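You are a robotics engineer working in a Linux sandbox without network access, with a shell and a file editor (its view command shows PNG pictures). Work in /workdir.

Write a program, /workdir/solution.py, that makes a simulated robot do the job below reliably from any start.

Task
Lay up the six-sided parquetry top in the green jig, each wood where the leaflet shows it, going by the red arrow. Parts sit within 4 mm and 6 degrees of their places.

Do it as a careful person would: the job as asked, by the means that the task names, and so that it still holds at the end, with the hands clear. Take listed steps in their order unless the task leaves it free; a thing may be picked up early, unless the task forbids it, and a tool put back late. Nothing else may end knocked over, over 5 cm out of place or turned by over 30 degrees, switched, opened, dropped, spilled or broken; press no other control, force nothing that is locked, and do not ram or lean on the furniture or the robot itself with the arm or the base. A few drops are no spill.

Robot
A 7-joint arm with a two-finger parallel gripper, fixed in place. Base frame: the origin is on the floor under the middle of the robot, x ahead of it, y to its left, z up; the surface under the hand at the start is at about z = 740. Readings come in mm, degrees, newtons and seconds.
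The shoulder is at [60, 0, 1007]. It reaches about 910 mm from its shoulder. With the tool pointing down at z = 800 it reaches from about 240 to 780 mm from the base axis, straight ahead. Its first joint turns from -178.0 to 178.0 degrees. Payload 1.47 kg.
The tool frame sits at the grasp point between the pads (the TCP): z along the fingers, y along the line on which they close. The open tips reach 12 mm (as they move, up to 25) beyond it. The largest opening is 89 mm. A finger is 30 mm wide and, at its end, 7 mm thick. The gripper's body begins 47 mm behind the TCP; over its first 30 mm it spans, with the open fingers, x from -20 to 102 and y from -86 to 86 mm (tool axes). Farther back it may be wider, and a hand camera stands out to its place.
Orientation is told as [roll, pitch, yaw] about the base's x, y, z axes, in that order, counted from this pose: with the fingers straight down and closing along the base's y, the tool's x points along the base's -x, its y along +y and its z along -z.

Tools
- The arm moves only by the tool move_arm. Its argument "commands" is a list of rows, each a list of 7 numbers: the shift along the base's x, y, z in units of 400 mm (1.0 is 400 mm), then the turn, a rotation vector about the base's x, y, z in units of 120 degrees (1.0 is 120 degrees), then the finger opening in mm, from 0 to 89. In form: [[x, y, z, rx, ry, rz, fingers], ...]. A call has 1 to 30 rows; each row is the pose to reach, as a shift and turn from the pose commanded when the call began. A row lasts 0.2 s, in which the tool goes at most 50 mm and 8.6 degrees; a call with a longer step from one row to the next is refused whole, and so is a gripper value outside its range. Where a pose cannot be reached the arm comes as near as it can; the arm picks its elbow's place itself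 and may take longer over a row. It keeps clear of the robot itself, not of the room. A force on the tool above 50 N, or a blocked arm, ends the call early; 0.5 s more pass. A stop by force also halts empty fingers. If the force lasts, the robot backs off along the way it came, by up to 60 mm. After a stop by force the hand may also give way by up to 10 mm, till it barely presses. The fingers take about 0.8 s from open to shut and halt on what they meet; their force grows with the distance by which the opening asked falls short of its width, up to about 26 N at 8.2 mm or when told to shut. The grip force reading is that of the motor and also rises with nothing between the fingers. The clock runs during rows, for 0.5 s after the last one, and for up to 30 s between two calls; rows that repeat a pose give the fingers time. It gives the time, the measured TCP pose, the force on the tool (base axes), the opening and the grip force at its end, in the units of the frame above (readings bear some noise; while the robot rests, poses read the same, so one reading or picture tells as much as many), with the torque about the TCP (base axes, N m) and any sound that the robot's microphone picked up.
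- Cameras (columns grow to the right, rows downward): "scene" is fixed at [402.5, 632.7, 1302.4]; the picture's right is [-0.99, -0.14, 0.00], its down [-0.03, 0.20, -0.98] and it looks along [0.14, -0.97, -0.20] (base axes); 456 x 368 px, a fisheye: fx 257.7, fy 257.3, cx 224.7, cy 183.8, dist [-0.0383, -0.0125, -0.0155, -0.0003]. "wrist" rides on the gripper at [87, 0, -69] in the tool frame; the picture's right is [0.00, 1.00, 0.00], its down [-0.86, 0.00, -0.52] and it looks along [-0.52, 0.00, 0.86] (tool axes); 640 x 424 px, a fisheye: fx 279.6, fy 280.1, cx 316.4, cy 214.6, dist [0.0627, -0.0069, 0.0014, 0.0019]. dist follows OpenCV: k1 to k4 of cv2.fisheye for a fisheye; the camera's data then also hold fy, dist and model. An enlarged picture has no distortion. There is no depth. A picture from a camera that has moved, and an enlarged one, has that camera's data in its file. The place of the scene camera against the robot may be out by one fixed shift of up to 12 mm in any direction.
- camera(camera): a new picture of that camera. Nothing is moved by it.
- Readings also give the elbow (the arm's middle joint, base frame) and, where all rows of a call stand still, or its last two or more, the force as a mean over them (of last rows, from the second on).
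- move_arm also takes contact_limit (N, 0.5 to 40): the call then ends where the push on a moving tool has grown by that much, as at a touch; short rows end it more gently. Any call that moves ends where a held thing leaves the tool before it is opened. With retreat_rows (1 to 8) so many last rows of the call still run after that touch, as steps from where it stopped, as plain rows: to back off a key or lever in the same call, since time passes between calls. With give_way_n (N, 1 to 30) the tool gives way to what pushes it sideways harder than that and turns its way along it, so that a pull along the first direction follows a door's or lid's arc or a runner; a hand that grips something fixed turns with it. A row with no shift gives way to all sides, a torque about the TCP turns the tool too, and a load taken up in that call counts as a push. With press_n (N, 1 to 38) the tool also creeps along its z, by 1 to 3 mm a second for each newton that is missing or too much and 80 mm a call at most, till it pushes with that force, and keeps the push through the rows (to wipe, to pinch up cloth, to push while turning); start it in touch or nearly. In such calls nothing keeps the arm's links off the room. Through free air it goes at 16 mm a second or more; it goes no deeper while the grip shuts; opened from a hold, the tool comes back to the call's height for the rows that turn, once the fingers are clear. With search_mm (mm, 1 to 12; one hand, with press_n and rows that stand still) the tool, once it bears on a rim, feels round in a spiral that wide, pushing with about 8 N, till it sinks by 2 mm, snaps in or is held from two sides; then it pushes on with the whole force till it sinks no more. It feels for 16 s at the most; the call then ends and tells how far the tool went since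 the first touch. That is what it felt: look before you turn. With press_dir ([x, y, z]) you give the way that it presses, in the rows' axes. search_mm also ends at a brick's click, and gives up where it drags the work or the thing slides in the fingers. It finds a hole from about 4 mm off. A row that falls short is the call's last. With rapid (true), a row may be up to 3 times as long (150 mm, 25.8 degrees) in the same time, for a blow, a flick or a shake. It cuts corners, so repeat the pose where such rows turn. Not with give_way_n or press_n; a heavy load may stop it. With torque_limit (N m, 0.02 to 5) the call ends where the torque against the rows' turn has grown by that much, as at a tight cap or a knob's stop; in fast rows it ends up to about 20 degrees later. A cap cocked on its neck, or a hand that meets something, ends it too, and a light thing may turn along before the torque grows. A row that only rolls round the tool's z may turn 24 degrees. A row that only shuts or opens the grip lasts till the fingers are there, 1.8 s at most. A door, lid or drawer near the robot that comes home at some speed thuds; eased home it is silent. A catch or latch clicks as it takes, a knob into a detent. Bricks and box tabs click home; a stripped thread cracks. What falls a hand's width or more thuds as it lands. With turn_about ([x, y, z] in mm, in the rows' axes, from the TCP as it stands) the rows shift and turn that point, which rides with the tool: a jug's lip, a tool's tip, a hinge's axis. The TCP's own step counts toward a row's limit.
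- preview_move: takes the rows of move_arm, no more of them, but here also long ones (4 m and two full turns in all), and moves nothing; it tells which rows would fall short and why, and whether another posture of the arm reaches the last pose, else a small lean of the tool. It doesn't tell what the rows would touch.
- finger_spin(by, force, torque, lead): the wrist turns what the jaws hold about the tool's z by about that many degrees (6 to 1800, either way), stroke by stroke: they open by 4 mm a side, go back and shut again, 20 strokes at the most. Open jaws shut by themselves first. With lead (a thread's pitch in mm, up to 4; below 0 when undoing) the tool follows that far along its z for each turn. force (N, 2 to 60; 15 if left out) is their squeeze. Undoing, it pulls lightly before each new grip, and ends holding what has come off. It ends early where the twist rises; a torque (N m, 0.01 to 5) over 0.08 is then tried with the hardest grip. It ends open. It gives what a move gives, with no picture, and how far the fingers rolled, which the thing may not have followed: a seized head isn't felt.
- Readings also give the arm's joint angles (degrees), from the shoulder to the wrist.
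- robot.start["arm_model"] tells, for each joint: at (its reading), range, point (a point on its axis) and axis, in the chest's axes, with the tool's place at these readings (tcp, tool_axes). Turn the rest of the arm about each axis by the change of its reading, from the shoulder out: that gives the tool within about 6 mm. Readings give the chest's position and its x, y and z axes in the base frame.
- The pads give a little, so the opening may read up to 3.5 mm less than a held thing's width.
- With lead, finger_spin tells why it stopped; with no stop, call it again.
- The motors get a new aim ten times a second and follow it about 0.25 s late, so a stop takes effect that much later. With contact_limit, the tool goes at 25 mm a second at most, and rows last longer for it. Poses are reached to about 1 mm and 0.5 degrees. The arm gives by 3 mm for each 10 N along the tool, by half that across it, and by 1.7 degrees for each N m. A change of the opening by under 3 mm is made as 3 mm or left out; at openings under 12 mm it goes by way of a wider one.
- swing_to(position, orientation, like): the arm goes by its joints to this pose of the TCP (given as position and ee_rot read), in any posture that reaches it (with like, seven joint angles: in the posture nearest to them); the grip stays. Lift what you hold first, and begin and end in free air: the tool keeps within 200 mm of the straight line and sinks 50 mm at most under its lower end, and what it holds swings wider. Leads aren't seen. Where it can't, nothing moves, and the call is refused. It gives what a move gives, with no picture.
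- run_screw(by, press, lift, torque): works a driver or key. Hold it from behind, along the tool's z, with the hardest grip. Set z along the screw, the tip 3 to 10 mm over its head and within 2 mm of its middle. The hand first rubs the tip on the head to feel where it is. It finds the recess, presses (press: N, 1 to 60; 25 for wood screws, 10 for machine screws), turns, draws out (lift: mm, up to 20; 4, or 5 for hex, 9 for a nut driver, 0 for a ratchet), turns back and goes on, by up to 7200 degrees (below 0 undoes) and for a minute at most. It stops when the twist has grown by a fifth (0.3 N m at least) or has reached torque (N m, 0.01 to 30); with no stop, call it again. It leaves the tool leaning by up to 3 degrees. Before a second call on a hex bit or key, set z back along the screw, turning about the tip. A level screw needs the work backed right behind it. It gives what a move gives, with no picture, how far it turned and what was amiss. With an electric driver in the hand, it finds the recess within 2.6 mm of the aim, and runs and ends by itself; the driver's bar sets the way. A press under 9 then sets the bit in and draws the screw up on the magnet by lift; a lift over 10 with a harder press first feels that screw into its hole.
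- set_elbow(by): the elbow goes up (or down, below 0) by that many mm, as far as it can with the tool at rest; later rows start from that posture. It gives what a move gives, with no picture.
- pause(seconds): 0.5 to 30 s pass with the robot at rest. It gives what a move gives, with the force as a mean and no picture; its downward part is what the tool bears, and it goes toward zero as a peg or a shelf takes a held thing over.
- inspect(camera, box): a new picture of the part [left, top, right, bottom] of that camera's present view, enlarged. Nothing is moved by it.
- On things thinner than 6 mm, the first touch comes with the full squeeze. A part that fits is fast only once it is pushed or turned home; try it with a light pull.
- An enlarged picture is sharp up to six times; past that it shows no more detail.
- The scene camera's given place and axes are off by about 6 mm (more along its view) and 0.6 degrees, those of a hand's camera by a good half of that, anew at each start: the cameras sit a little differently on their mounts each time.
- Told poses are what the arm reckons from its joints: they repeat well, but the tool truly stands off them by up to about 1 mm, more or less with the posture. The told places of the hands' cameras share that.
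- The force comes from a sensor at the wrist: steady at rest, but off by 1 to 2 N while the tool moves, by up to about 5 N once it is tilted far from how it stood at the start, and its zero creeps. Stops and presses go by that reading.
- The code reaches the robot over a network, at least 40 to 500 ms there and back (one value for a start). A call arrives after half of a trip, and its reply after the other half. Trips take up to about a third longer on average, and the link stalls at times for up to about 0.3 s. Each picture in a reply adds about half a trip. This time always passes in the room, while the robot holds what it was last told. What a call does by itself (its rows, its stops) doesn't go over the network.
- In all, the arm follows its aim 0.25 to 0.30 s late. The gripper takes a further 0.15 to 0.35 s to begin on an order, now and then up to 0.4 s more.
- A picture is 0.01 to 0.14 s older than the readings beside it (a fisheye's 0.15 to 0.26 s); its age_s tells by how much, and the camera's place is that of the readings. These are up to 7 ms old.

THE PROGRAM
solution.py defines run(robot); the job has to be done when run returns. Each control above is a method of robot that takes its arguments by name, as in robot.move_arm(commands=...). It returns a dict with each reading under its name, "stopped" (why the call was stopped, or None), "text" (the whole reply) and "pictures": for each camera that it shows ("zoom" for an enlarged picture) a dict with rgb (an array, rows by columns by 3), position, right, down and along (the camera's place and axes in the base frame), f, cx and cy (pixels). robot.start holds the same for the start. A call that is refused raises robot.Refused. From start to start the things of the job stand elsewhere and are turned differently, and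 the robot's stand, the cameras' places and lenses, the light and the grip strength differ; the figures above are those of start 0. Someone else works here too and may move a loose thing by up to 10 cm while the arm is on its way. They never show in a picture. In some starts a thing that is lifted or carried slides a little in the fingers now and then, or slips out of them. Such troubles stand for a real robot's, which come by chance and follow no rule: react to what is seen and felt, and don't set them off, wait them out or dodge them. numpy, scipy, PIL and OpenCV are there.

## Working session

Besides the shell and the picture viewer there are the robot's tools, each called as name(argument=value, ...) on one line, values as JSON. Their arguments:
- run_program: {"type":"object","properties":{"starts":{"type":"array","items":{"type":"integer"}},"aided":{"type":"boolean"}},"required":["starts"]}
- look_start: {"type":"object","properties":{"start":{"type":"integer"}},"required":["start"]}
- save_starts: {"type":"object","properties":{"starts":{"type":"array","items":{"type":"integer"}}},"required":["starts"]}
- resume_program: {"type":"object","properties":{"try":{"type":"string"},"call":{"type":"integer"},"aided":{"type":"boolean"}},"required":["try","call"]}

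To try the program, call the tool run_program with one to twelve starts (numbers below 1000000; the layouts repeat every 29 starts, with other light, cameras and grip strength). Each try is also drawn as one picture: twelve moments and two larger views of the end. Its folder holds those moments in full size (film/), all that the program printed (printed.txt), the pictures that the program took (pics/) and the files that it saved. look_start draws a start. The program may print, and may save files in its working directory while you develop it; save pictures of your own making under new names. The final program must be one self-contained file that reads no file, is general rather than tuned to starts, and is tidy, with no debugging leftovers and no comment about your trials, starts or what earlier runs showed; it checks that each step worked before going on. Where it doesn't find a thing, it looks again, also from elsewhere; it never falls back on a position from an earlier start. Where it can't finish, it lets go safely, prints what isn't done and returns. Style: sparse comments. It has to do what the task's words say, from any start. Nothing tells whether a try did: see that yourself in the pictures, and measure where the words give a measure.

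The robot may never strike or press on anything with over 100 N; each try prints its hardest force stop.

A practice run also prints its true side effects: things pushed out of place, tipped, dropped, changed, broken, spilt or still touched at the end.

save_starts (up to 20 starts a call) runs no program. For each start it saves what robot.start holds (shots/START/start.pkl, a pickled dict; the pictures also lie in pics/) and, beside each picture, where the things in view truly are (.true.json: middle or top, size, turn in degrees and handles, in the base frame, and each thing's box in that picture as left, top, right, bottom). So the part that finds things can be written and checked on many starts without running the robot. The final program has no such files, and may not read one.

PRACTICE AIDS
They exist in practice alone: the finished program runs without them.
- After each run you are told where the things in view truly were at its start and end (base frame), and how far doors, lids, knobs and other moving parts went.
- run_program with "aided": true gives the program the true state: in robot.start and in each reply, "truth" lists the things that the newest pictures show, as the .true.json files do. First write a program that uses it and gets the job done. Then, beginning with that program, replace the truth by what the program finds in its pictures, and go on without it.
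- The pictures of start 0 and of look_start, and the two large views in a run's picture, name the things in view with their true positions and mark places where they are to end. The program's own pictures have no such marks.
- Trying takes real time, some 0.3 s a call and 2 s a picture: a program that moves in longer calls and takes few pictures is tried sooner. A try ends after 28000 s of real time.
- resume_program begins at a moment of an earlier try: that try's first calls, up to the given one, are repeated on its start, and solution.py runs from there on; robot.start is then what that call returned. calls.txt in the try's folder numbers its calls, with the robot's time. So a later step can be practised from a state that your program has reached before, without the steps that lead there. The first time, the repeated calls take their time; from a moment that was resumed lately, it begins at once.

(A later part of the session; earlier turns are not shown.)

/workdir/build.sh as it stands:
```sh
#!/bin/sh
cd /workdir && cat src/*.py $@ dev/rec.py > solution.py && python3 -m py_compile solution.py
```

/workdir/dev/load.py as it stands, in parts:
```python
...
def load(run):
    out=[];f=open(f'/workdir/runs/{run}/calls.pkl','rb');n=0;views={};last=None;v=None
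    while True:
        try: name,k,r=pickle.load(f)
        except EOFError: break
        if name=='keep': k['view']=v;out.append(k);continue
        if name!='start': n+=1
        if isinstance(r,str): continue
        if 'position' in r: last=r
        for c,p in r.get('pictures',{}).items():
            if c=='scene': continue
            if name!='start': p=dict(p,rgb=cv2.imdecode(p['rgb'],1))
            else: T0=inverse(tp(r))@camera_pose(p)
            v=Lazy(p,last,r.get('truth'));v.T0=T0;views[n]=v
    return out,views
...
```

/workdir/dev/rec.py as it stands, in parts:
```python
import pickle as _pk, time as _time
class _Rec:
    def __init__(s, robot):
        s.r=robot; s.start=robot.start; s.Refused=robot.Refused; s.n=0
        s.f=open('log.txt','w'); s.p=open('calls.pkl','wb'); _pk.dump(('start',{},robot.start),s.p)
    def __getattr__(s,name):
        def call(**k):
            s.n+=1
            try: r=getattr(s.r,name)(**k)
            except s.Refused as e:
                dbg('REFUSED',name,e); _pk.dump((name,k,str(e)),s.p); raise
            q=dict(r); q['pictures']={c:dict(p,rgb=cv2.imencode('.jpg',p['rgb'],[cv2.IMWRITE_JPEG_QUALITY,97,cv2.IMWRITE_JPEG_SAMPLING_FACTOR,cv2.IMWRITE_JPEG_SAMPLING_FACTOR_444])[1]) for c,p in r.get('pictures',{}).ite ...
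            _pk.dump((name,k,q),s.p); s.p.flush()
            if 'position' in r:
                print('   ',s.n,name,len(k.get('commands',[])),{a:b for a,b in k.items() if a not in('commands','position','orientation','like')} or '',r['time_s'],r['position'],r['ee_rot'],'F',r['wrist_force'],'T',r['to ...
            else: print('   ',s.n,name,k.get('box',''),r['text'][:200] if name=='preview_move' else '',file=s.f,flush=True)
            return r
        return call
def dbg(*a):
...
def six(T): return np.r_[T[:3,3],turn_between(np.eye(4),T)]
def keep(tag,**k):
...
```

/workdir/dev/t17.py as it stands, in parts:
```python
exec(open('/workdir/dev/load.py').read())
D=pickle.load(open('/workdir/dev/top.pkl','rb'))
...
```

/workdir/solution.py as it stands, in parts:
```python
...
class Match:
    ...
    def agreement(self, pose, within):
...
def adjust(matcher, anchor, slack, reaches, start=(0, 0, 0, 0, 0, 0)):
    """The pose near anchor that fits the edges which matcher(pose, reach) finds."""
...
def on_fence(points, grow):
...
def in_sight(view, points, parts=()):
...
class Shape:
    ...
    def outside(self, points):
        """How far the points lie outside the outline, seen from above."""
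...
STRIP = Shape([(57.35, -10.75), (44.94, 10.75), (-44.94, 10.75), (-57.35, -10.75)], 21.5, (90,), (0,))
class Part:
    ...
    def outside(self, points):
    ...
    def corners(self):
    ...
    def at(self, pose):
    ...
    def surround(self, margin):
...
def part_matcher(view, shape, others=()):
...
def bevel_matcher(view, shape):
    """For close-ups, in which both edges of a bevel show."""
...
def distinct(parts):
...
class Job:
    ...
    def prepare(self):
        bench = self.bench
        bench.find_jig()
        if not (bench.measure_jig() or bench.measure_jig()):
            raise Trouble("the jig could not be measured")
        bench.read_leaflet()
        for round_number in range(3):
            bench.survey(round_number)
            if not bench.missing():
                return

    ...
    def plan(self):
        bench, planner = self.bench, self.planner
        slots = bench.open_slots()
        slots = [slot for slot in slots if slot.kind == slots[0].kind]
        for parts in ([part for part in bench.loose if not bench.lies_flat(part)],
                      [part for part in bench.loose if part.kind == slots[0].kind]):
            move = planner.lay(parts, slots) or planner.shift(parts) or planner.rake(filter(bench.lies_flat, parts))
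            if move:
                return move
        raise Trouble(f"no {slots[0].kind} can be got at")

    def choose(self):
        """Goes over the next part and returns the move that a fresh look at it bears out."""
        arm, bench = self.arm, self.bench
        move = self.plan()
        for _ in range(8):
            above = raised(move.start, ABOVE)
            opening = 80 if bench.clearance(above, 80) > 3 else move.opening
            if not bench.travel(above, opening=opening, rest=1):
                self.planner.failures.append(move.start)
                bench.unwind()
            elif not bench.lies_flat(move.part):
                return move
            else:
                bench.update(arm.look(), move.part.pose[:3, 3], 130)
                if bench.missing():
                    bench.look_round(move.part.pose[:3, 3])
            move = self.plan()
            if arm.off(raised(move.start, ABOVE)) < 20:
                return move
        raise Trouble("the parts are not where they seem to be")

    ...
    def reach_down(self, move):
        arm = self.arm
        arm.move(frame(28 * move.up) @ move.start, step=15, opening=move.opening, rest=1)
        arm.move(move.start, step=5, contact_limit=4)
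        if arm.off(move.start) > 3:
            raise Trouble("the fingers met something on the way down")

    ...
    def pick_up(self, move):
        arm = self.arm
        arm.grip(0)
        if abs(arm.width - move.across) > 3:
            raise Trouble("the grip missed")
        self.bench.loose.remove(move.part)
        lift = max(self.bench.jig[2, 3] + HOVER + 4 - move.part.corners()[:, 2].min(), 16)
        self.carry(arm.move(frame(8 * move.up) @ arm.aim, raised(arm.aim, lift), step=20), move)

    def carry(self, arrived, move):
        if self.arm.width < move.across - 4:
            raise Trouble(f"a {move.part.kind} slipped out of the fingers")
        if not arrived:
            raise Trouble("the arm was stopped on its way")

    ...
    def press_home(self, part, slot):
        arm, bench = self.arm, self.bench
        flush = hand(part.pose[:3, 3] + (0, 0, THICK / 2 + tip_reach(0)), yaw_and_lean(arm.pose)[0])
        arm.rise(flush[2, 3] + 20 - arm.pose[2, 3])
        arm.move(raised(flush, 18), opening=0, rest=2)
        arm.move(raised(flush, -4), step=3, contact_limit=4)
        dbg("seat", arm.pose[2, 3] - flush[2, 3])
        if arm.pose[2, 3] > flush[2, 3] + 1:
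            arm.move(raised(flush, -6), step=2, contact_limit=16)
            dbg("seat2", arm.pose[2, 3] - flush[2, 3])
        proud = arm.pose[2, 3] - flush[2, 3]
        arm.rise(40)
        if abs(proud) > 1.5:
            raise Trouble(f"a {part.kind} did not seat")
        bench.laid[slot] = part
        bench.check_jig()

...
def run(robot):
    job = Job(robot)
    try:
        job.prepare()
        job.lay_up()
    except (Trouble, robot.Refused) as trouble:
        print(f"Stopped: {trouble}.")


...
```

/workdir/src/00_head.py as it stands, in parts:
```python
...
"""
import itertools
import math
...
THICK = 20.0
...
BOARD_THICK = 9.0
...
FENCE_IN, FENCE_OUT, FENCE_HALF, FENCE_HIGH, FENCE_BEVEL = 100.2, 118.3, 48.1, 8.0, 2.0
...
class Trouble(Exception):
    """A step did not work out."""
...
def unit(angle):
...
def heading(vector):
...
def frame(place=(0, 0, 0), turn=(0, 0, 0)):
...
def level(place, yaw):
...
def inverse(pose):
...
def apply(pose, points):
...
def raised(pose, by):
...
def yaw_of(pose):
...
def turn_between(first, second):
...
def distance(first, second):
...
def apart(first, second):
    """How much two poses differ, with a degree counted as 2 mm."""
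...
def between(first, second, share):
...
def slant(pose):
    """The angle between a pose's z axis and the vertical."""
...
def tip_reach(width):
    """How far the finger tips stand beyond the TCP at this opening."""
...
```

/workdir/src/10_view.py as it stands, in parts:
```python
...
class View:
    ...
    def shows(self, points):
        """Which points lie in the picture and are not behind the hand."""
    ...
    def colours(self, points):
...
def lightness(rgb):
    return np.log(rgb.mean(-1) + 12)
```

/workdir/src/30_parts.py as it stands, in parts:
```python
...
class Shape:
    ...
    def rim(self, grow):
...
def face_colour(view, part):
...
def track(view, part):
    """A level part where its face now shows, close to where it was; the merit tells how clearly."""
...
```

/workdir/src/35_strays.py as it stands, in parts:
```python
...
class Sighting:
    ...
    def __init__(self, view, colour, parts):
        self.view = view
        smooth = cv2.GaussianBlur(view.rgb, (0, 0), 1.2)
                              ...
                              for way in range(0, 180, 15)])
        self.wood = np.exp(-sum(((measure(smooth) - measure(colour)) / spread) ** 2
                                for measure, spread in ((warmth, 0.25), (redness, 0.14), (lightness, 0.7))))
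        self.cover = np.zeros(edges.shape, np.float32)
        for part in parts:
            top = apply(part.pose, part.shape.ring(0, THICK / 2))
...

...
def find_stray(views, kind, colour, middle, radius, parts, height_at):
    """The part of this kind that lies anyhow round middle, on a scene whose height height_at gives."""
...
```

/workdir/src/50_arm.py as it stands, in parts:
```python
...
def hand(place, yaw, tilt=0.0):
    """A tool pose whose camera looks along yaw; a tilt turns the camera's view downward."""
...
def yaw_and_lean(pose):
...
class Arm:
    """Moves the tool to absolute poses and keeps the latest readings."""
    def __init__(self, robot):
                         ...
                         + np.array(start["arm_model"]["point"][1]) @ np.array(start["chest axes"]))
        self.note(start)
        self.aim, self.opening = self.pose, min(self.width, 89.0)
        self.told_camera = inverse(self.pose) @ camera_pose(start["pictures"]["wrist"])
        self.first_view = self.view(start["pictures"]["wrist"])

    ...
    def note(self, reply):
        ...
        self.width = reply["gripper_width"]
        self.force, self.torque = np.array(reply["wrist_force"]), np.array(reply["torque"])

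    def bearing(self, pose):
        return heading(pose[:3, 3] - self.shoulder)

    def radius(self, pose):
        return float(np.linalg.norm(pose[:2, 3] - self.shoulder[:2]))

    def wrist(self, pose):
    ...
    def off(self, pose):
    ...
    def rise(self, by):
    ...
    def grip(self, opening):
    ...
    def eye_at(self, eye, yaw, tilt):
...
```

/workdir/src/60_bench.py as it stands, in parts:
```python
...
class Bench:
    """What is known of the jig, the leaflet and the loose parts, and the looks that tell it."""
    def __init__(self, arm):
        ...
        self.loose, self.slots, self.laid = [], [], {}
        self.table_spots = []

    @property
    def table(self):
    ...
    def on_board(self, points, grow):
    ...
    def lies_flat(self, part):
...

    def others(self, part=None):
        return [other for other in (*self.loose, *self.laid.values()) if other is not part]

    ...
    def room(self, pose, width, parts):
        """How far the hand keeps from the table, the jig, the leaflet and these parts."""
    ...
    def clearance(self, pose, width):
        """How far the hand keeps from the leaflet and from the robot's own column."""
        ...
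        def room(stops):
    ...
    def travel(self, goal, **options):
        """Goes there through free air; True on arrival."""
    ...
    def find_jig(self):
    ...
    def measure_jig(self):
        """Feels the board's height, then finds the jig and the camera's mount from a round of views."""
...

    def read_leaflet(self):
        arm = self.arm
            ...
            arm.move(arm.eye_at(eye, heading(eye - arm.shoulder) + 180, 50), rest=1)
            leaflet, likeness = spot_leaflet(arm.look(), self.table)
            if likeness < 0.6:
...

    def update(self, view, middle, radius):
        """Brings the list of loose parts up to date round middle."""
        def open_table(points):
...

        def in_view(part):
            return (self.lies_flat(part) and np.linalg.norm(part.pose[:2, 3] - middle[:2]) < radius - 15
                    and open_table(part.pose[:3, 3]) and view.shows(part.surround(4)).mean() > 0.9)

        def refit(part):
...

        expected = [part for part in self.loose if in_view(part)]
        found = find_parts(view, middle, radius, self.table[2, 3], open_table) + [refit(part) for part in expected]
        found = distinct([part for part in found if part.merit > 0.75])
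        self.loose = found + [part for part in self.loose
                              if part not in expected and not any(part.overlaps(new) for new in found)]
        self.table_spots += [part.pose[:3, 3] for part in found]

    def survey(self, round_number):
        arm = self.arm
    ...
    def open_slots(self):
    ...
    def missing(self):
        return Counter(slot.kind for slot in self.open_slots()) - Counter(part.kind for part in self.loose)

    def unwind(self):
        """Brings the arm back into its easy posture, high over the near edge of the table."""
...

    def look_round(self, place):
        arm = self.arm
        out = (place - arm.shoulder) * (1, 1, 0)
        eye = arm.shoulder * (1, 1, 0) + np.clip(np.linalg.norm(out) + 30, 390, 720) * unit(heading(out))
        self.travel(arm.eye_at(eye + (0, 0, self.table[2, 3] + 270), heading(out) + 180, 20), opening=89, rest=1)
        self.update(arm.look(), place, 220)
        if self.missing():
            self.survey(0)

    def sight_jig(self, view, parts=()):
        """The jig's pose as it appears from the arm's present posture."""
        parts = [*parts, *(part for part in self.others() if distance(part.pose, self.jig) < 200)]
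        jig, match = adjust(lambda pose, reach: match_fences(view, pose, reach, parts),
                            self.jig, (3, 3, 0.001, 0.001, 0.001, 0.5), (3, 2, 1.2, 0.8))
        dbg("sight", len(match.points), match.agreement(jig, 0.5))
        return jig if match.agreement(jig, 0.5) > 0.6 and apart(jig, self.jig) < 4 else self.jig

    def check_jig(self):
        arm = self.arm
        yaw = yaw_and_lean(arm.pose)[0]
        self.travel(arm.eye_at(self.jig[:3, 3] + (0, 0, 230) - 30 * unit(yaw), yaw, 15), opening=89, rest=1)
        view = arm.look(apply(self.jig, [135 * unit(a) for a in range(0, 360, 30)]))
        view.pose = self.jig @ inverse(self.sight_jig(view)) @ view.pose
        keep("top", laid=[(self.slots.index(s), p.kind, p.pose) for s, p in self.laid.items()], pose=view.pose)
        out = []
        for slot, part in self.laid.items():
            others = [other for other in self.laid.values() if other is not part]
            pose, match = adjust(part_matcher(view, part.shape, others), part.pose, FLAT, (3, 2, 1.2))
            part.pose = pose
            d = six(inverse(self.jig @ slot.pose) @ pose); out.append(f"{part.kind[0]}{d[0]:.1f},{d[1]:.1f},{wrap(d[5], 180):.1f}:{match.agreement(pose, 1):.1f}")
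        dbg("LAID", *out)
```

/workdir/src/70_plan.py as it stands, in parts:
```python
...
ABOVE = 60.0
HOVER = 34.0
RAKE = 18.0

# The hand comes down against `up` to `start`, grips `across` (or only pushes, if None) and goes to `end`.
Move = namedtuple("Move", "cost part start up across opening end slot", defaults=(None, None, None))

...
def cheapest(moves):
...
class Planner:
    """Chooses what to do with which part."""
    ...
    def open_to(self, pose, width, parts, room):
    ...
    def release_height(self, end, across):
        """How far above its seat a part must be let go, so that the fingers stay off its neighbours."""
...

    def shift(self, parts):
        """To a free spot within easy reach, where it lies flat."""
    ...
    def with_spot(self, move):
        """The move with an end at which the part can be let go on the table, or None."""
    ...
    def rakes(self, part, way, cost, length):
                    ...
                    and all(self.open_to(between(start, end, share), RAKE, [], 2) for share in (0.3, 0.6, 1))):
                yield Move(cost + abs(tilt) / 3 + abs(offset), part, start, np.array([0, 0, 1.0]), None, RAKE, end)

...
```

```bash
cd /workdir && cp -r src /tmp/src_010 && cat > dev/ed.py <<'E'
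def sub(path,old,new,cnt=1):
    path='/workdir/'+path
    s=open(path).read(); assert s.count(old)>=1,(path,old); open(path,'w').write(s.replace(old,new,cnt))
def cut(path,start,end,new):
    path='/workdir/'+path
    s=open(path).read(); i=s.index(start); j=s.index(end,i) if end else len(s); open(path,'w').write(s[:i]+new+s[j:])
E
python3 - <<'E'
exec(open('/workdir/dev/ed.py').read())
B='src/60_bench.py'
sub(B,'''        self.table_spots = []
''','''        self.table_spots, self.colours = [], {}
        self.unfound = Counter()
''')
sub(B,'''    def others(self, part=None):''','''    def strays(self):
        return [part for part in self.loose if not self.lies_flat(part)]

    def seat(self, slot, part):
        """The slot's pose, turned the way round that is nearer to the part's."""
        return min((self.jig @ slot.pose @ level((0, 0, 0), turn) for turn in part.shape.turns),
                   key=lambda pose: apart(pose, part.pose))

    def height_at(self, points):
        floor = self.jig[2, 3]
        heights = np.select([on_fence(apply(inverse(self.jig), points), 0), self.on_board(points, 0)],
                            [floor + FENCE_HIGH, floor], floor - BOARD_THICK)
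        for part in self.others():
            if slant(part.pose) < 3:
                heights = np.maximum(heights, (part.outside(points) < 0) * (part.pose[2, 3] + THICK / 2))
        return heights

    def others(self, part=None):''')
sub(B,'''                    and open_table(part.pose[:3, 3]) and view.shows(part.surround(4)).mean() > 0.9)
''','''                    and open_table(part.pose[:3, 3]) and in_sight(view, part.surround(4), strays).mean() > 0.9)
''')
sub(B,'''        expected = [part for part in self.loose if in_view(part)]
''','''        strays = self.strays()
        expected = [part for part in self.loose if in_view(part)]
''')
sub(B,'''        found = distinct([part for part in found if part.merit > 0.75])
''','''        found = distinct([part for part in found if part.merit > 0.75 and not any(map(part.overlaps, strays))])
''')
sub(B,'''        self.table_spots += [part.pose[:3, 3] for part in found]
''','''        self.table_spots += [part.pose[:3, 3] for part in found]
        self.colours.update({part.kind: face_colour(view, part) for part in reversed(found)})
''')
sub(B,'''        return Counter(slot.kind for slot in self.open_slots()) - Counter(part.kind for part in self.loose)
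''','''        wanted, there = (Counter(part.kind for part in parts) for parts in (self.open_slots(), self.loose))
        return wanted - there - self.unfound
''')
cut(B,'    def look_round(self, place):','    def sight_jig(','''    def look_round(self, place):
        arm = self.arm
        out = (place - arm.shoulder) * (1, 1, 0)
        eye = arm.shoulder * (1, 1, 0) + np.clip(np.linalg.norm(out) + 30, 390, 720) * unit(heading(out))
        self.travel(arm.eye_at(eye + (0, 0, self.table[2, 3] + 270), heading(out) + 180, 20), opening=89, rest=1)
        self.update(arm.look(), place, 220)
        for look, where in ((self.seek_strays, place), (self.survey, 0), (self.seek_strays, self.jig[:3, 3]),
                            (self.survey, 1)):
            if self.missing():
                look(where)
        self.unfound += self.missing()

    def seek_strays(self, place):
        """Looks from three sides for missing parts that lie anyhow round place."""
        arm = self.arm
        middle = np.array([*place[:2], self.jig[2, 3] + THICK])
        bearing, radius = arm.bearing(frame(middle)), arm.radius(frame(middle))
        above = middle + (np.clip(radius, 450, 690) - radius) * unit(bearing) + (0, 0, 240)
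        views = []
        for turn in (60, -60, 180):
            eye = above + 75 * unit(bearing + turn)
            tilt = 15 + np.clip((middle - eye) @ unit(bearing) / 5, -15, 20)
            self.travel(arm.eye_at(eye, bearing + 180, tilt), opening=89, rest=1)
            views.append(arm.look([middle + 160 * unit(a) for a in range(0, 360, 30)]))
            keep("sview")
        for kind in list(self.missing().elements()):
            near = [part for part in self.others() if distance(part.pose, frame(middle)) < 220]
            keep("stray", kind=kind, colour=self.colours[kind], middle=middle, loose=[(p.kind, p.pose) for p in self.loose], laid=[(p.kind, p.pose) for p in self.laid.values()], slots=[(s.kind, s.pose, s in self.laid) for s in self.slots])
            part = find_stray(views, kind, self.colours[kind], middle, 110, near, self.height_at)
            dbg("STRAY", kind, part.merit, part.pose[:3, 3], "yaw", yaw_of(part.pose), "tilt", slant(part.pose), "true", near_truth(part))
            if part.merit > 0.55:
                self.admit(part)

    def admit(self, part):
        for floor in (self.table, self.jig):
            height = floor[2, 3] + THICK / 2
            if slant(part.pose) < 4 and abs(part.pose[2, 3] - height) < 2.5:
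                part = part.at(level((*part.pose[:2, 3], height), yaw_of(part.pose)))
        for slot in self.open_slots():
            seat = self.seat(slot, part)
            if slot.kind == part.kind and abs(part.pose[2, 3] - seat[2, 3]) < 0.1 and apart(seat, part.pose) < 20:
                self.laid[slot] = part
                return
        self.loose.append(part)

''')
cut(B,'    def check_jig(self):',None,'''    def check_jig(self):
        """Looks where the laid parts now lie, and whether a missing one lies in its slot."""
        arm = self.arm
        yaw = yaw_and_lean(arm.pose)[0]
        self.travel(arm.eye_at(self.jig[:3, 3] + (0, 0, 230) - 30 * unit(yaw), yaw, 15), opening=89, rest=1)
        view = arm.look(apply(self.jig, [135 * unit(a) for a in range(0, 360, 30)]))
        view.pose = self.jig @ inverse(self.sight_jig(view)) @ view.pose
        keep("top", laid=[(self.slots.index(s), p.kind, p.pose) for s, p in self.laid.items()], pose=view.pose)
        for slot in self.slots:
            part = self.laid.get(slot) or slot.at(self.jig @ slot.pose)
            if ((slot in self.laid or slot.kind in self.missing() + self.unfound)
                    and in_sight(view, apply(part.pose, part.shape.rim(0)), self.strays()).mean() > 0.85):
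                part = track(view, part)
                self.laid.pop(slot, None)
                if part.merit > 0.35 and likeness(face_colour(view, part), self.colours[part.kind]) > 0.3:
                    self.laid[slot] = part
        dbg("LAID", *[f"{p.kind[0]}{d[0]:.1f},{d[1]:.1f},{d[5]:.1f}:{p.merit:.1f}:{likeness(face_colour(view, p), self.colours[p.kind]):.1f}" for s, p in self.laid.items() for d in [six(inverse(self.seat(s, p)) @ p.pose)]])


''')
s=open('/workdir/'+B).read()
i=s.index('    def read_leaflet');j=s.index('    def update')
open('/workdir/'+B,'w').write(s[:i]+s[i:j].replace('likeness','fit')+s[j:])
sub('src/10_view.py','''    return np.log(rgb.mean(-1) + 12)
''','''    return np.log(rgb.mean(-1) + 12)


def likeness(rgb, colour):
    return np.exp(-sum(((measure(rgb) - measure(colour)) / leeway) ** 2
                       for measure, leeway in ((warmth, 0.25), (redness, 0.14), (lightness, 0.7))))
''')
cut('src/35_strays.py','        self.wood = np.exp','        self.cover = np','        self.wood = likeness(smooth, colour)\n')

sub('src/50_arm.py','''        self.force, self.torque = np.array(reply["wrist_force"]), np.array(reply["torque"])
''','''        self.force, self.torque = np.array(reply["wrist_force"]), np.array(reply["torque"])
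        if self.holds:
            self.last_hold = self.pose

    @property
    def holds(self):
        return self.opening == 0 and self.width > 10
''')
sub('src/50_arm.py','''        self.note(start)
        self.aim, self.opening = self.pose, min(self.width, 89.0)
''','''        self.opening, self.last_hold = min(start["gripper_width"], 89.0), None
        self.note(start)
        self.aim = self.pose
''')
P='src/70_plan.py'
sub(P,'RAKE = 18.0\n','RAKE = 18.0\nFINGER = 7.3\nUP = np.array([0.0, 0.0, 1.0])\n')
sub(P,'np.array([0, 0, 1.0]), None, RAKE','UP, None, RAKE')
sub(P,'''    def shift(self, parts):''','''    def tidy(self, tolerance):
        """A push with the back of a finger on the side of a laid part that stands out farthest, or None."""
        sides = []
        for slot, part in self.bench.laid.items():
            seat = self.bench.seat(slot, part)
            ring = apply(inverse(seat) @ part.pose, part.shape.ring(0, 0))[:, :2] - part.shape.outline
            for side, normal in enumerate(part.shape.normals):
                ends = ring[[side, (side + 1) % 4]] @ normal
                if ends.max() > tolerance:
                    sides.append((ends, side, slot))
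        pushes = (self.push(*entry) for entry in sorted(sides, key=lambda entry: -entry[0].max()))
        return next(filter(None, pushes), None)

    def push(self, ends, side, slot):
        bench, part = self.bench, self.bench.laid[slot]
        seat = bench.seat(slot, part)
        first, second = apply(seat, part.shape.ring(0, 2)[[side, (side + 1) % 4]])
        length, outward = np.linalg.norm(second - first), heading(second - first) - 90
        slope = (ends[1] - ends[0]) / length
        best_offset = np.clip((ends[1] - ends[0]) / ends.max(), -1, 1) * max(length / 2 - 15, 0)
        moved = (part.pose - seat)[:3, 3]
        options = sorted(itertools.product(np.linspace(-0.3, 0.3, 11) * length, (-30, 0, 30)),
                         key=lambda option: abs(option[0] - best_offset) - 3 * moved @ unit(outward + option[1]))
        for offset, skew in options:
            place = ((first + second) / 2 + offset * unit(outward + 90) + FINGER * unit(outward) + tip_reach(0) * UP)
            back = (ends.mean() + slope * offset + 15 * abs(slope) + 2.5) / unit(skew)[0] * unit(outward + skew)
            moves = [Move(0, part, hand(place + back, yaw), UP, None, 0, hand(place, yaw), slot)
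                     for yaw in (outward - 90, outward + 90)]
            move = cheapest(map(self.effort, moves))
            if self.open_to(move.start, 0, bench.others(), 1.4) and bench.room(move.end, 0, bench.others(part)) > -0.3:
                return move
        return None

    def shift(self, parts):''')
E
cat > src/80_job.py <<'E'
# ---------------------------------------------------------------- the job

class Job:
    def __init__(self, robot):
        self.arm = Arm(robot)
        self.bench = Bench(self.arm)
        self.planner = Planner(self.arm, self.bench)
        self.setbacks = (Trouble, robot.Refused)
        self.move = self.held = None
        self.pressed, self.pushes = set(), 0

    def prepare(self):
        bench = self.bench
        bench.find_jig()
        if not (bench.measure_jig() or bench.measure_jig()):
            raise Trouble("the jig could not be measured")
        bench.read_leaflet()
        for round_number in range(3):
            bench.survey(round_number)
            if not bench.missing():
                return

    def lay_up(self):
        """Works till all parts are laid and pressed home, or till many steps have led no further."""
        bench, most_done, patience = self.bench, -1, 0
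        while len(self.pressed) < len(bench.slots):
            if len(self.pressed) > most_done:
                most_done, patience = len(self.pressed), 40
            if patience <= 0:
                raise Trouble("nothing leads any further")
            try:
                self.step()
                patience -= 1
            except self.setbacks as trouble:
                dbg("TROUBLE", trouble)
                self.recover()
                patience -= 4
            self.pressed &= set(bench.laid)

    def step(self):
        self.move = self.arm.last_hold = None
        unproven = [slot for slot in self.bench.laid if slot not in self.pressed]
        if unproven and not self.bench.strays():
            self.press_home(unproven[0])
            return
        move = self.move = self.choose()
        dbg("MOVE", move.part.kind, ("lay" if move.slot else "shift") if move.across else "tidy" if move.slot else "rake", round(move.cost), six(move.part.pose), "r", round(self.arm.radius(move.part.pose)), "lean", slant(move.start), "open", move.opening)
        self.reach_down(move)
        if move.across:
            self.pick_up(move)
            (self.lay if move.slot else self.set_down)(move)
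        else:
            (self.tidy if move.slot else self.rake)(move)

    def plan(self):
        bench, planner = self.bench, self.planner
        slots = bench.open_slots()
        slots = [slot for slot in slots if slot.kind == slots[0].kind]
        parts = [part for part in bench.loose if part.kind == slots[0].kind and bench.lies_flat(part)]
        move = (planner.shift(bench.strays()) or planner.tidy(1.2 + 0.1 * self.pushes)
                or planner.lay(parts, slots) or planner.shift(parts) or planner.rake(parts))
        if move is None:
            raise Trouble(f"no {slots[0].kind} can be got at")
        return move

    def choose(self):
        """Goes over the next part and returns the move that a fresh look at it bears out."""
        arm, bench = self.arm, self.bench
        move = self.plan()
        for _ in range(8):
            above = raised(move.start, ABOVE)
            on_table = bench.lies_flat(move.part)
            opening = 80 if on_table and bench.clearance(above, 80) > 3 else move.opening
            if not bench.travel(above, opening=opening, rest=1):
                self.planner.failures.append(move.start)
                bench.unwind()
            elif not on_table:
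                return move
            else:
                bench.update(arm.look(), move.part.pose[:3, 3], 130)
                if bench.missing():
                    dbg("GONE", dict(bench.missing()))
                    bench.look_round(move.part.pose[:3, 3])
            move = self.plan()
            if arm.off(raised(move.start, ABOVE)) < 20:
                return move
        raise Trouble("the parts are not where they seem to be")

    def reach_down(self, move):
        arm = self.arm
        arm.move(frame(28 * move.up) @ move.start, step=15, opening=move.opening, rest=1)
        arm.move(move.start, step=5, contact_limit=4)
        if arm.off(move.start) > 3:
            raise Trouble("the fingers met something on the way down")

    def push(self, move, step, force, back_off):
        arm = self.arm
        back = move.start[:3, 3] - move.end[:3, 3]
        arm.move(move.end, step=step, contact_limit=force)
        dbg("pushed", (arm.pose - move.end)[:3, 3] @ move.end[:3, 1] * np.sign(back @ move.end[:3, 1]), np.linalg.norm(back))
        arm.move(frame(back_off * back / np.linalg.norm(back)) @ arm.aim)
        arm.rise(ABOVE)

    def rake(self, move):
        self.bench.loose.remove(move.part)
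        self.push(move, step=7, force=8, back_off=6)
        self.bench.look_round(self.arm.pose[:3, 3])

    def tidy(self, move):
        self.pushes += 1
        self.push(move, step=1, force=4, back_off=2.5)
        self.check_jig()

    def check_jig(self):
        self.bench.check_jig()
        if self.bench.missing():
            raise Trouble("a laid part is out of its place")

    def pick_up(self, move):
        arm = self.arm
        arm.grip(0)
        if abs(arm.width - move.across) > 3:
            arm.grip(move.opening)
            raise Trouble("the grip missed")
        self.bench.loose.remove(move.part)
        self.held = inverse(move.start) @ move.part.pose
        lift = max(self.bench.jig[2, 3] + HOVER + 4 - move.part.corners()[:, 2].min(), 16)
        self.carry(arm.move(frame(8 * move.up) @ arm.aim, raised(arm.aim, lift), step=20))

    def carry(self, arrived=True):
        if not self.arm.holds:
            raise Trouble("a part slipped out of the fingers")
        if not arrived:
            raise Trouble("the arm was stopped on its way")

    def put_down(self, move):
        arm, bench = self.arm, self.bench
        self.carry(bench.travel(raised(move.end, HOVER + BOARD_THICK + 4), step=30))
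        self.carry(arm.move(raised(move.end, 26), step=20))
        arm.move(raised(move.end, -1), step=4, contact_limit=3)
        arm.grip(move.opening)
        arm.rise(ABOVE)

    def set_down(self, move):
        self.put_down(move)
        self.bench.look_round((move.end @ self.held)[:3, 3])
        if self.bench.on_board(move.part.pose[:3, 3], 40):
            self.check_jig()

    def measure_hold(self, shape):
        """Looks where the part truly sits in the fingers."""
        tool = self.arm.pose
        expected = tool @ self.held
        view = self.arm.look(apply(expected, shape.ring(12, 0)))
        keep("held", P=expected, kind="strip" if shape is STRIP else "maple")
        for slide, sink, pitch in ((0, 0, 0), (0, 4, 0), (6, 0, 0), (-6, 0, 0), (0, 2, 10), (0, 2, -10)):
            pivot = tool @ frame((0, 0, 20))
            pose = pivot @ frame((slide, 0, sink), (0, pitch, 0)) @ inverse(pivot) @ expected
            pose, _ = adjust(part_matcher(view, shape), pose, (5, 5, 0.5, 0.3, 0.3, 5), (4, 3, 2))
            pose, match = adjust(bevel_matcher(view, shape), pose, [5] * 6, (1.5, 1.0, 0.7, 0.5, 0.4, 0.3))
            dbg("held", six(inverse(tool) @ pose @ inverse(expected) @ tool), match.agreement(pose, 0.2))
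            if match.agreement(pose, 0.2) > 0.72:
                self.held = inverse(tool) @ pose
                return
        raise Trouble("the part sits badly in the fingers")

    def lay(self, move):
        arm, bench = self.arm, self.bench
        seat = inverse(bench.jig) @ move.end @ self.held
        self.pushes = 0
        self.carry(bench.travel(raised(move.end, HOVER + 8), step=30))
        if not (self.insert(move, seat) or self.insert(move, seat)):
            raise Trouble(f"a {move.part.kind} did not go in")
        if move.part.shape is STRIP:
            arm.move(frame(-1.2 * (bench.jig @ seat)[:3, 1]) @ arm.aim, step=0.6, contact_limit=3)
        spare = 4 if (arm.pose @ self.held)[2, 3] < bench.jig[2, 3] + 15 or round(arm.reply["time_s"] * 10) % 2 else 1.2
        dbg("release", spare, bench.slots.index(move.slot))
        arm.grip(move.across + spare)
        if spare < 4:
            arm.grip(move.across + 4.3)
        arm.rise(bench.jig[2, 3] + THICK + 45 - arm.pose[2, 3])
        bench.laid[move.slot] = move.part.at(bench.jig @ seat)
        self.press_home(move.slot)

    def insert(self, move, seat):
        """Lowers the held part into its seat as far as the fingers have room; True if it went in."""
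        arm, bench = self.arm, self.bench
        self.carry(arm.move(raised(bench.jig @ seat @ inverse(self.held), HOVER), step=10, rest=1))
        self.measure_hold(move.part.shape)
        jig = bench.sight_jig(arm.look(), [move.part.at(arm.pose @ self.held)])
        end = jig @ seat @ inverse(self.held)
        height = self.planner.release_height(bench.jig @ seat @ inverse(self.held), move.across)
        if height > 16:
            raise Trouble("the part sits too low in the fingers")
        self.carry(arm.move(raised(end, THICK + 8), raised(end, THICK + 2), step=4))
        dbg("err", (arm.pose @ self.held - end @ self.held)[:2, 3], turn_between(end, arm.pose), "jig", (jig - bench.jig)[:2, 3], "low", height)
        arm.move(raised(end, THICK), raised(end, height), step=2, contact_limit=10)
        self.carry()
        dbg("in", (arm.pose @ self.held - end @ self.held)[:3, 3], turn_between(end, arm.pose), arm.force, arm.torque)
        return arm.pose[2, 3] - end[2, 3] < height + 2.5

    def press_home(self, slot):
        arm, bench = self.arm, self.bench
        part = bench.laid[slot]
        flush = hand(part.pose[:3, 3] + (THICK / 2 + tip_reach(0)) * UP, yaw_and_lean(arm.pose)[0])
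        if distance(arm.pose, flush) > 25:
            bench.travel(raised(flush, ABOVE), opening=0)
        arm.move(raised(flush, 18), opening=0, rest=2)
        arm.move(raised(flush, -4), step=3, contact_limit=4)
        dbg("seat", arm.pose[2, 3] - flush[2, 3])
        if arm.pose[2, 3] > flush[2, 3] + 1:
            arm.move(raised(flush, -6), step=2, contact_limit=16)
            dbg("seat2", arm.pose[2, 3] - flush[2, 3])
        proud = arm.pose[2, 3] - flush[2, 3]
        arm.rise(40)
        if abs(proud) > 1.5:
            del bench.laid[slot]
            raise Trouble(f"a {part.kind} did not seat")
        self.pressed.add(slot)
        self.check_jig()

    def recover(self):
        """Empties the hand and finds out where things have got to."""
        arm, bench, move = self.arm, self.bench, self.move
        if move:
            self.planner.failures.append(move.start)
            bench.loose = [part for part in bench.loose if part is not move.part]
        self.let_go()
        here, before = arm.pose, arm.pose if arm.last_hold is None else arm.last_hold
        bench.unfound = Counter()
        if arm.fallen:
            count = math.ceil(distance(here, before) / 160 - 0.4)
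            for share in [0, *(1 - np.arange(count) / count)]:
                if bench.missing():
                    bench.seek_strays(between(here, before, share)[:3, 3])
        bench.look_round(here[:3, 3])
        bench.check_jig()
        if bench.missing():
            bench.seek_strays(bench.jig[:3, 3])

    def let_go(self):
        """Puts down what the hand holds, on a free spot if there is one, and lifts the hand clear."""
        arm, move = self.arm, self.move
        arm.fallen = True
        if arm.holds and move:
            arm.rise(20)
            aside = self.planner.with_spot(move._replace(part=move.part.at(arm.pose @ self.held), start=arm.pose))
            with contextlib.suppress(*self.setbacks):
                if aside:
                    self.put_down(aside)
                    arm.fallen = False
                    return
        if arm.holds:
            arm.move(raised(arm.aim, self.bench.table[2, 3] + 28 - arm.aim[2, 3]), step=5, contact_limit=3)
            arm.grip(min(arm.width + 8, 89))
        arm.rise(ABOVE)


def run(robot):
    job = Job(robot)
    try:
        job.prepare()
        job.lay_up()
    except job.setbacks as trouble:
        print(f"Stopped: {trouble}.")


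E
sed -i 's/^import itertools$/import contextlib\nimport itertools/' src/00_head.py
python3 - <<'E'
exec(open('/workdir/dev/ed.py').read())
sub('dev/rec.py','''            try: r=getattr(s.r,name)(**k)
''','''            if s.n>MAXCALLS: raise SystemExit('too many calls')
            try: r=_chaos(s,name,k) or getattr(s.r,name)(**k)
''')
sub('dev/rec.py','''            q=dict(r);''','''            s.truth=r.get('truth') or getattr(s.__class__,'truth',None)
            if 'position' in r: s.last=r
            q=dict(r);''')
sub('dev/rec.py','''class _Rec:
''','''MAXCALLS=1300
CHAOS=globals().get('CHAOS',0)
def _chaos(s,name,k):
    if not CHAOS or name!='move_arm' or s.last is None: return None
    c=k['commands']
    if c[0][6]!=0 or s.last['gripper_width']<10 or s.last['grasp_force']<10 or s.n-s.dropped<45: return None
    if s.rng.random()>CHAOS*len(c)*(0.3 if 'contact_limit' in k else 1): return None
    j=max(s.rng.integers(len(c)),s.rng.integers(len(c)))
    w=s.last['gripper_width']+10
    rows=[r[:6]+[w if i>=j else 0] for i,r in enumerate(c[:j+2])]
    s.r.move_arm(**dict(k,commands=rows))
    s.r.move_arm(commands=[[0,0,0.06,0,0,0,w]])
    r=s.r.move_arm(commands=[[0,0,0,0,0,0,0]]*2)
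    s.dropped=s.n;dbg('CHAOS',j,len(c))
    return dict(r,stopped='chaos')
def near_truth(part):
    T=_R.truth
    if not T: return None
    T=[t for t in (T['things'] if isinstance(T,dict) else T) if part.kind in t['name']]
    t=min(T,key=lambda t:np.linalg.norm(np.array(t['centre'])-part.pose[:3,3]),default=None)
    return t and (t['centre'],t['yaw'],t['tilt'])
class _Rec:
    truth=None;last=None;dropped=0
''')
sub('dev/rec.py','s.n=0\n',"s.n=0; s.rng=np.random.default_rng(int(abs(robot.start['pictures']['wrist']['rgb'].astype(int).sum())))\n")
E
echo "CHAOS=0.025" > dev/chaos.py; ./build.sh && python3 -m pyflakes solution.py 2>/dev/null | head
```

```text
(no output)
```

```bash
cd /workdir && cat > dev/t16.py <<'E'
exec(open('/workdir/dev/load.py').read())
def calls(run,upto=10**9):
    f=open(f'/workdir/runs/{run}/calls.pkl','rb');n=0
    while n<upto:
        try: name,k,r=pickle.load(f)
        except EOFError: break
        if name=='keep': continue
        if name!='start': n+=1
        yield n,name,k,r
import re
for s in (20,21,19,4):
    T=np.array([t['centre'][:2] for t in truth(s)])
    for l in [l for l in open(f'/workdir/runs/010_start{s}/log.txt') if 'MOVE' in l][:13]:
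        p=np.array(eval(l[l.index('['):l.index(']')+1]))[:2]
        d=np.linalg.norm(T-p,axis=1).min()
        if d>3: print(s,l[:60],d)
E
python3 dev/t16.py; du -sh runs; df -h . | tail -1
```

```text
21 #145 MOVE strip lay 17 [606.17, -423.51, 750.2, 0.0, 0.0, -1 23.09608191880171
19 #109 MOVE strip lay 12 [519.93, -139.27, 750.1, -0.0, -0.0,  19.301756396763444
19 #142 MOVE strip lay 13 [500.57, -240.46, 750.1, -0.0, -0.0,  101.8701943651822
19 #176 MOVE strip shift 65 [629.6, 419.9, 750.1, -0.0, 0.0, -2 15.348289807011104
19 #189 MOVE strip lay 13 [499.77, -239.88, 750.1, 0.0, -0.0, 1 102.61494676702807
4 #147 MOVE strip lay 27 [703.9, 280.01, 749.7, -0.0, 0.0, 127 52.44053870814065
1.8G	runs
/dev/vda        252G  3.4G   78G   5% /
```

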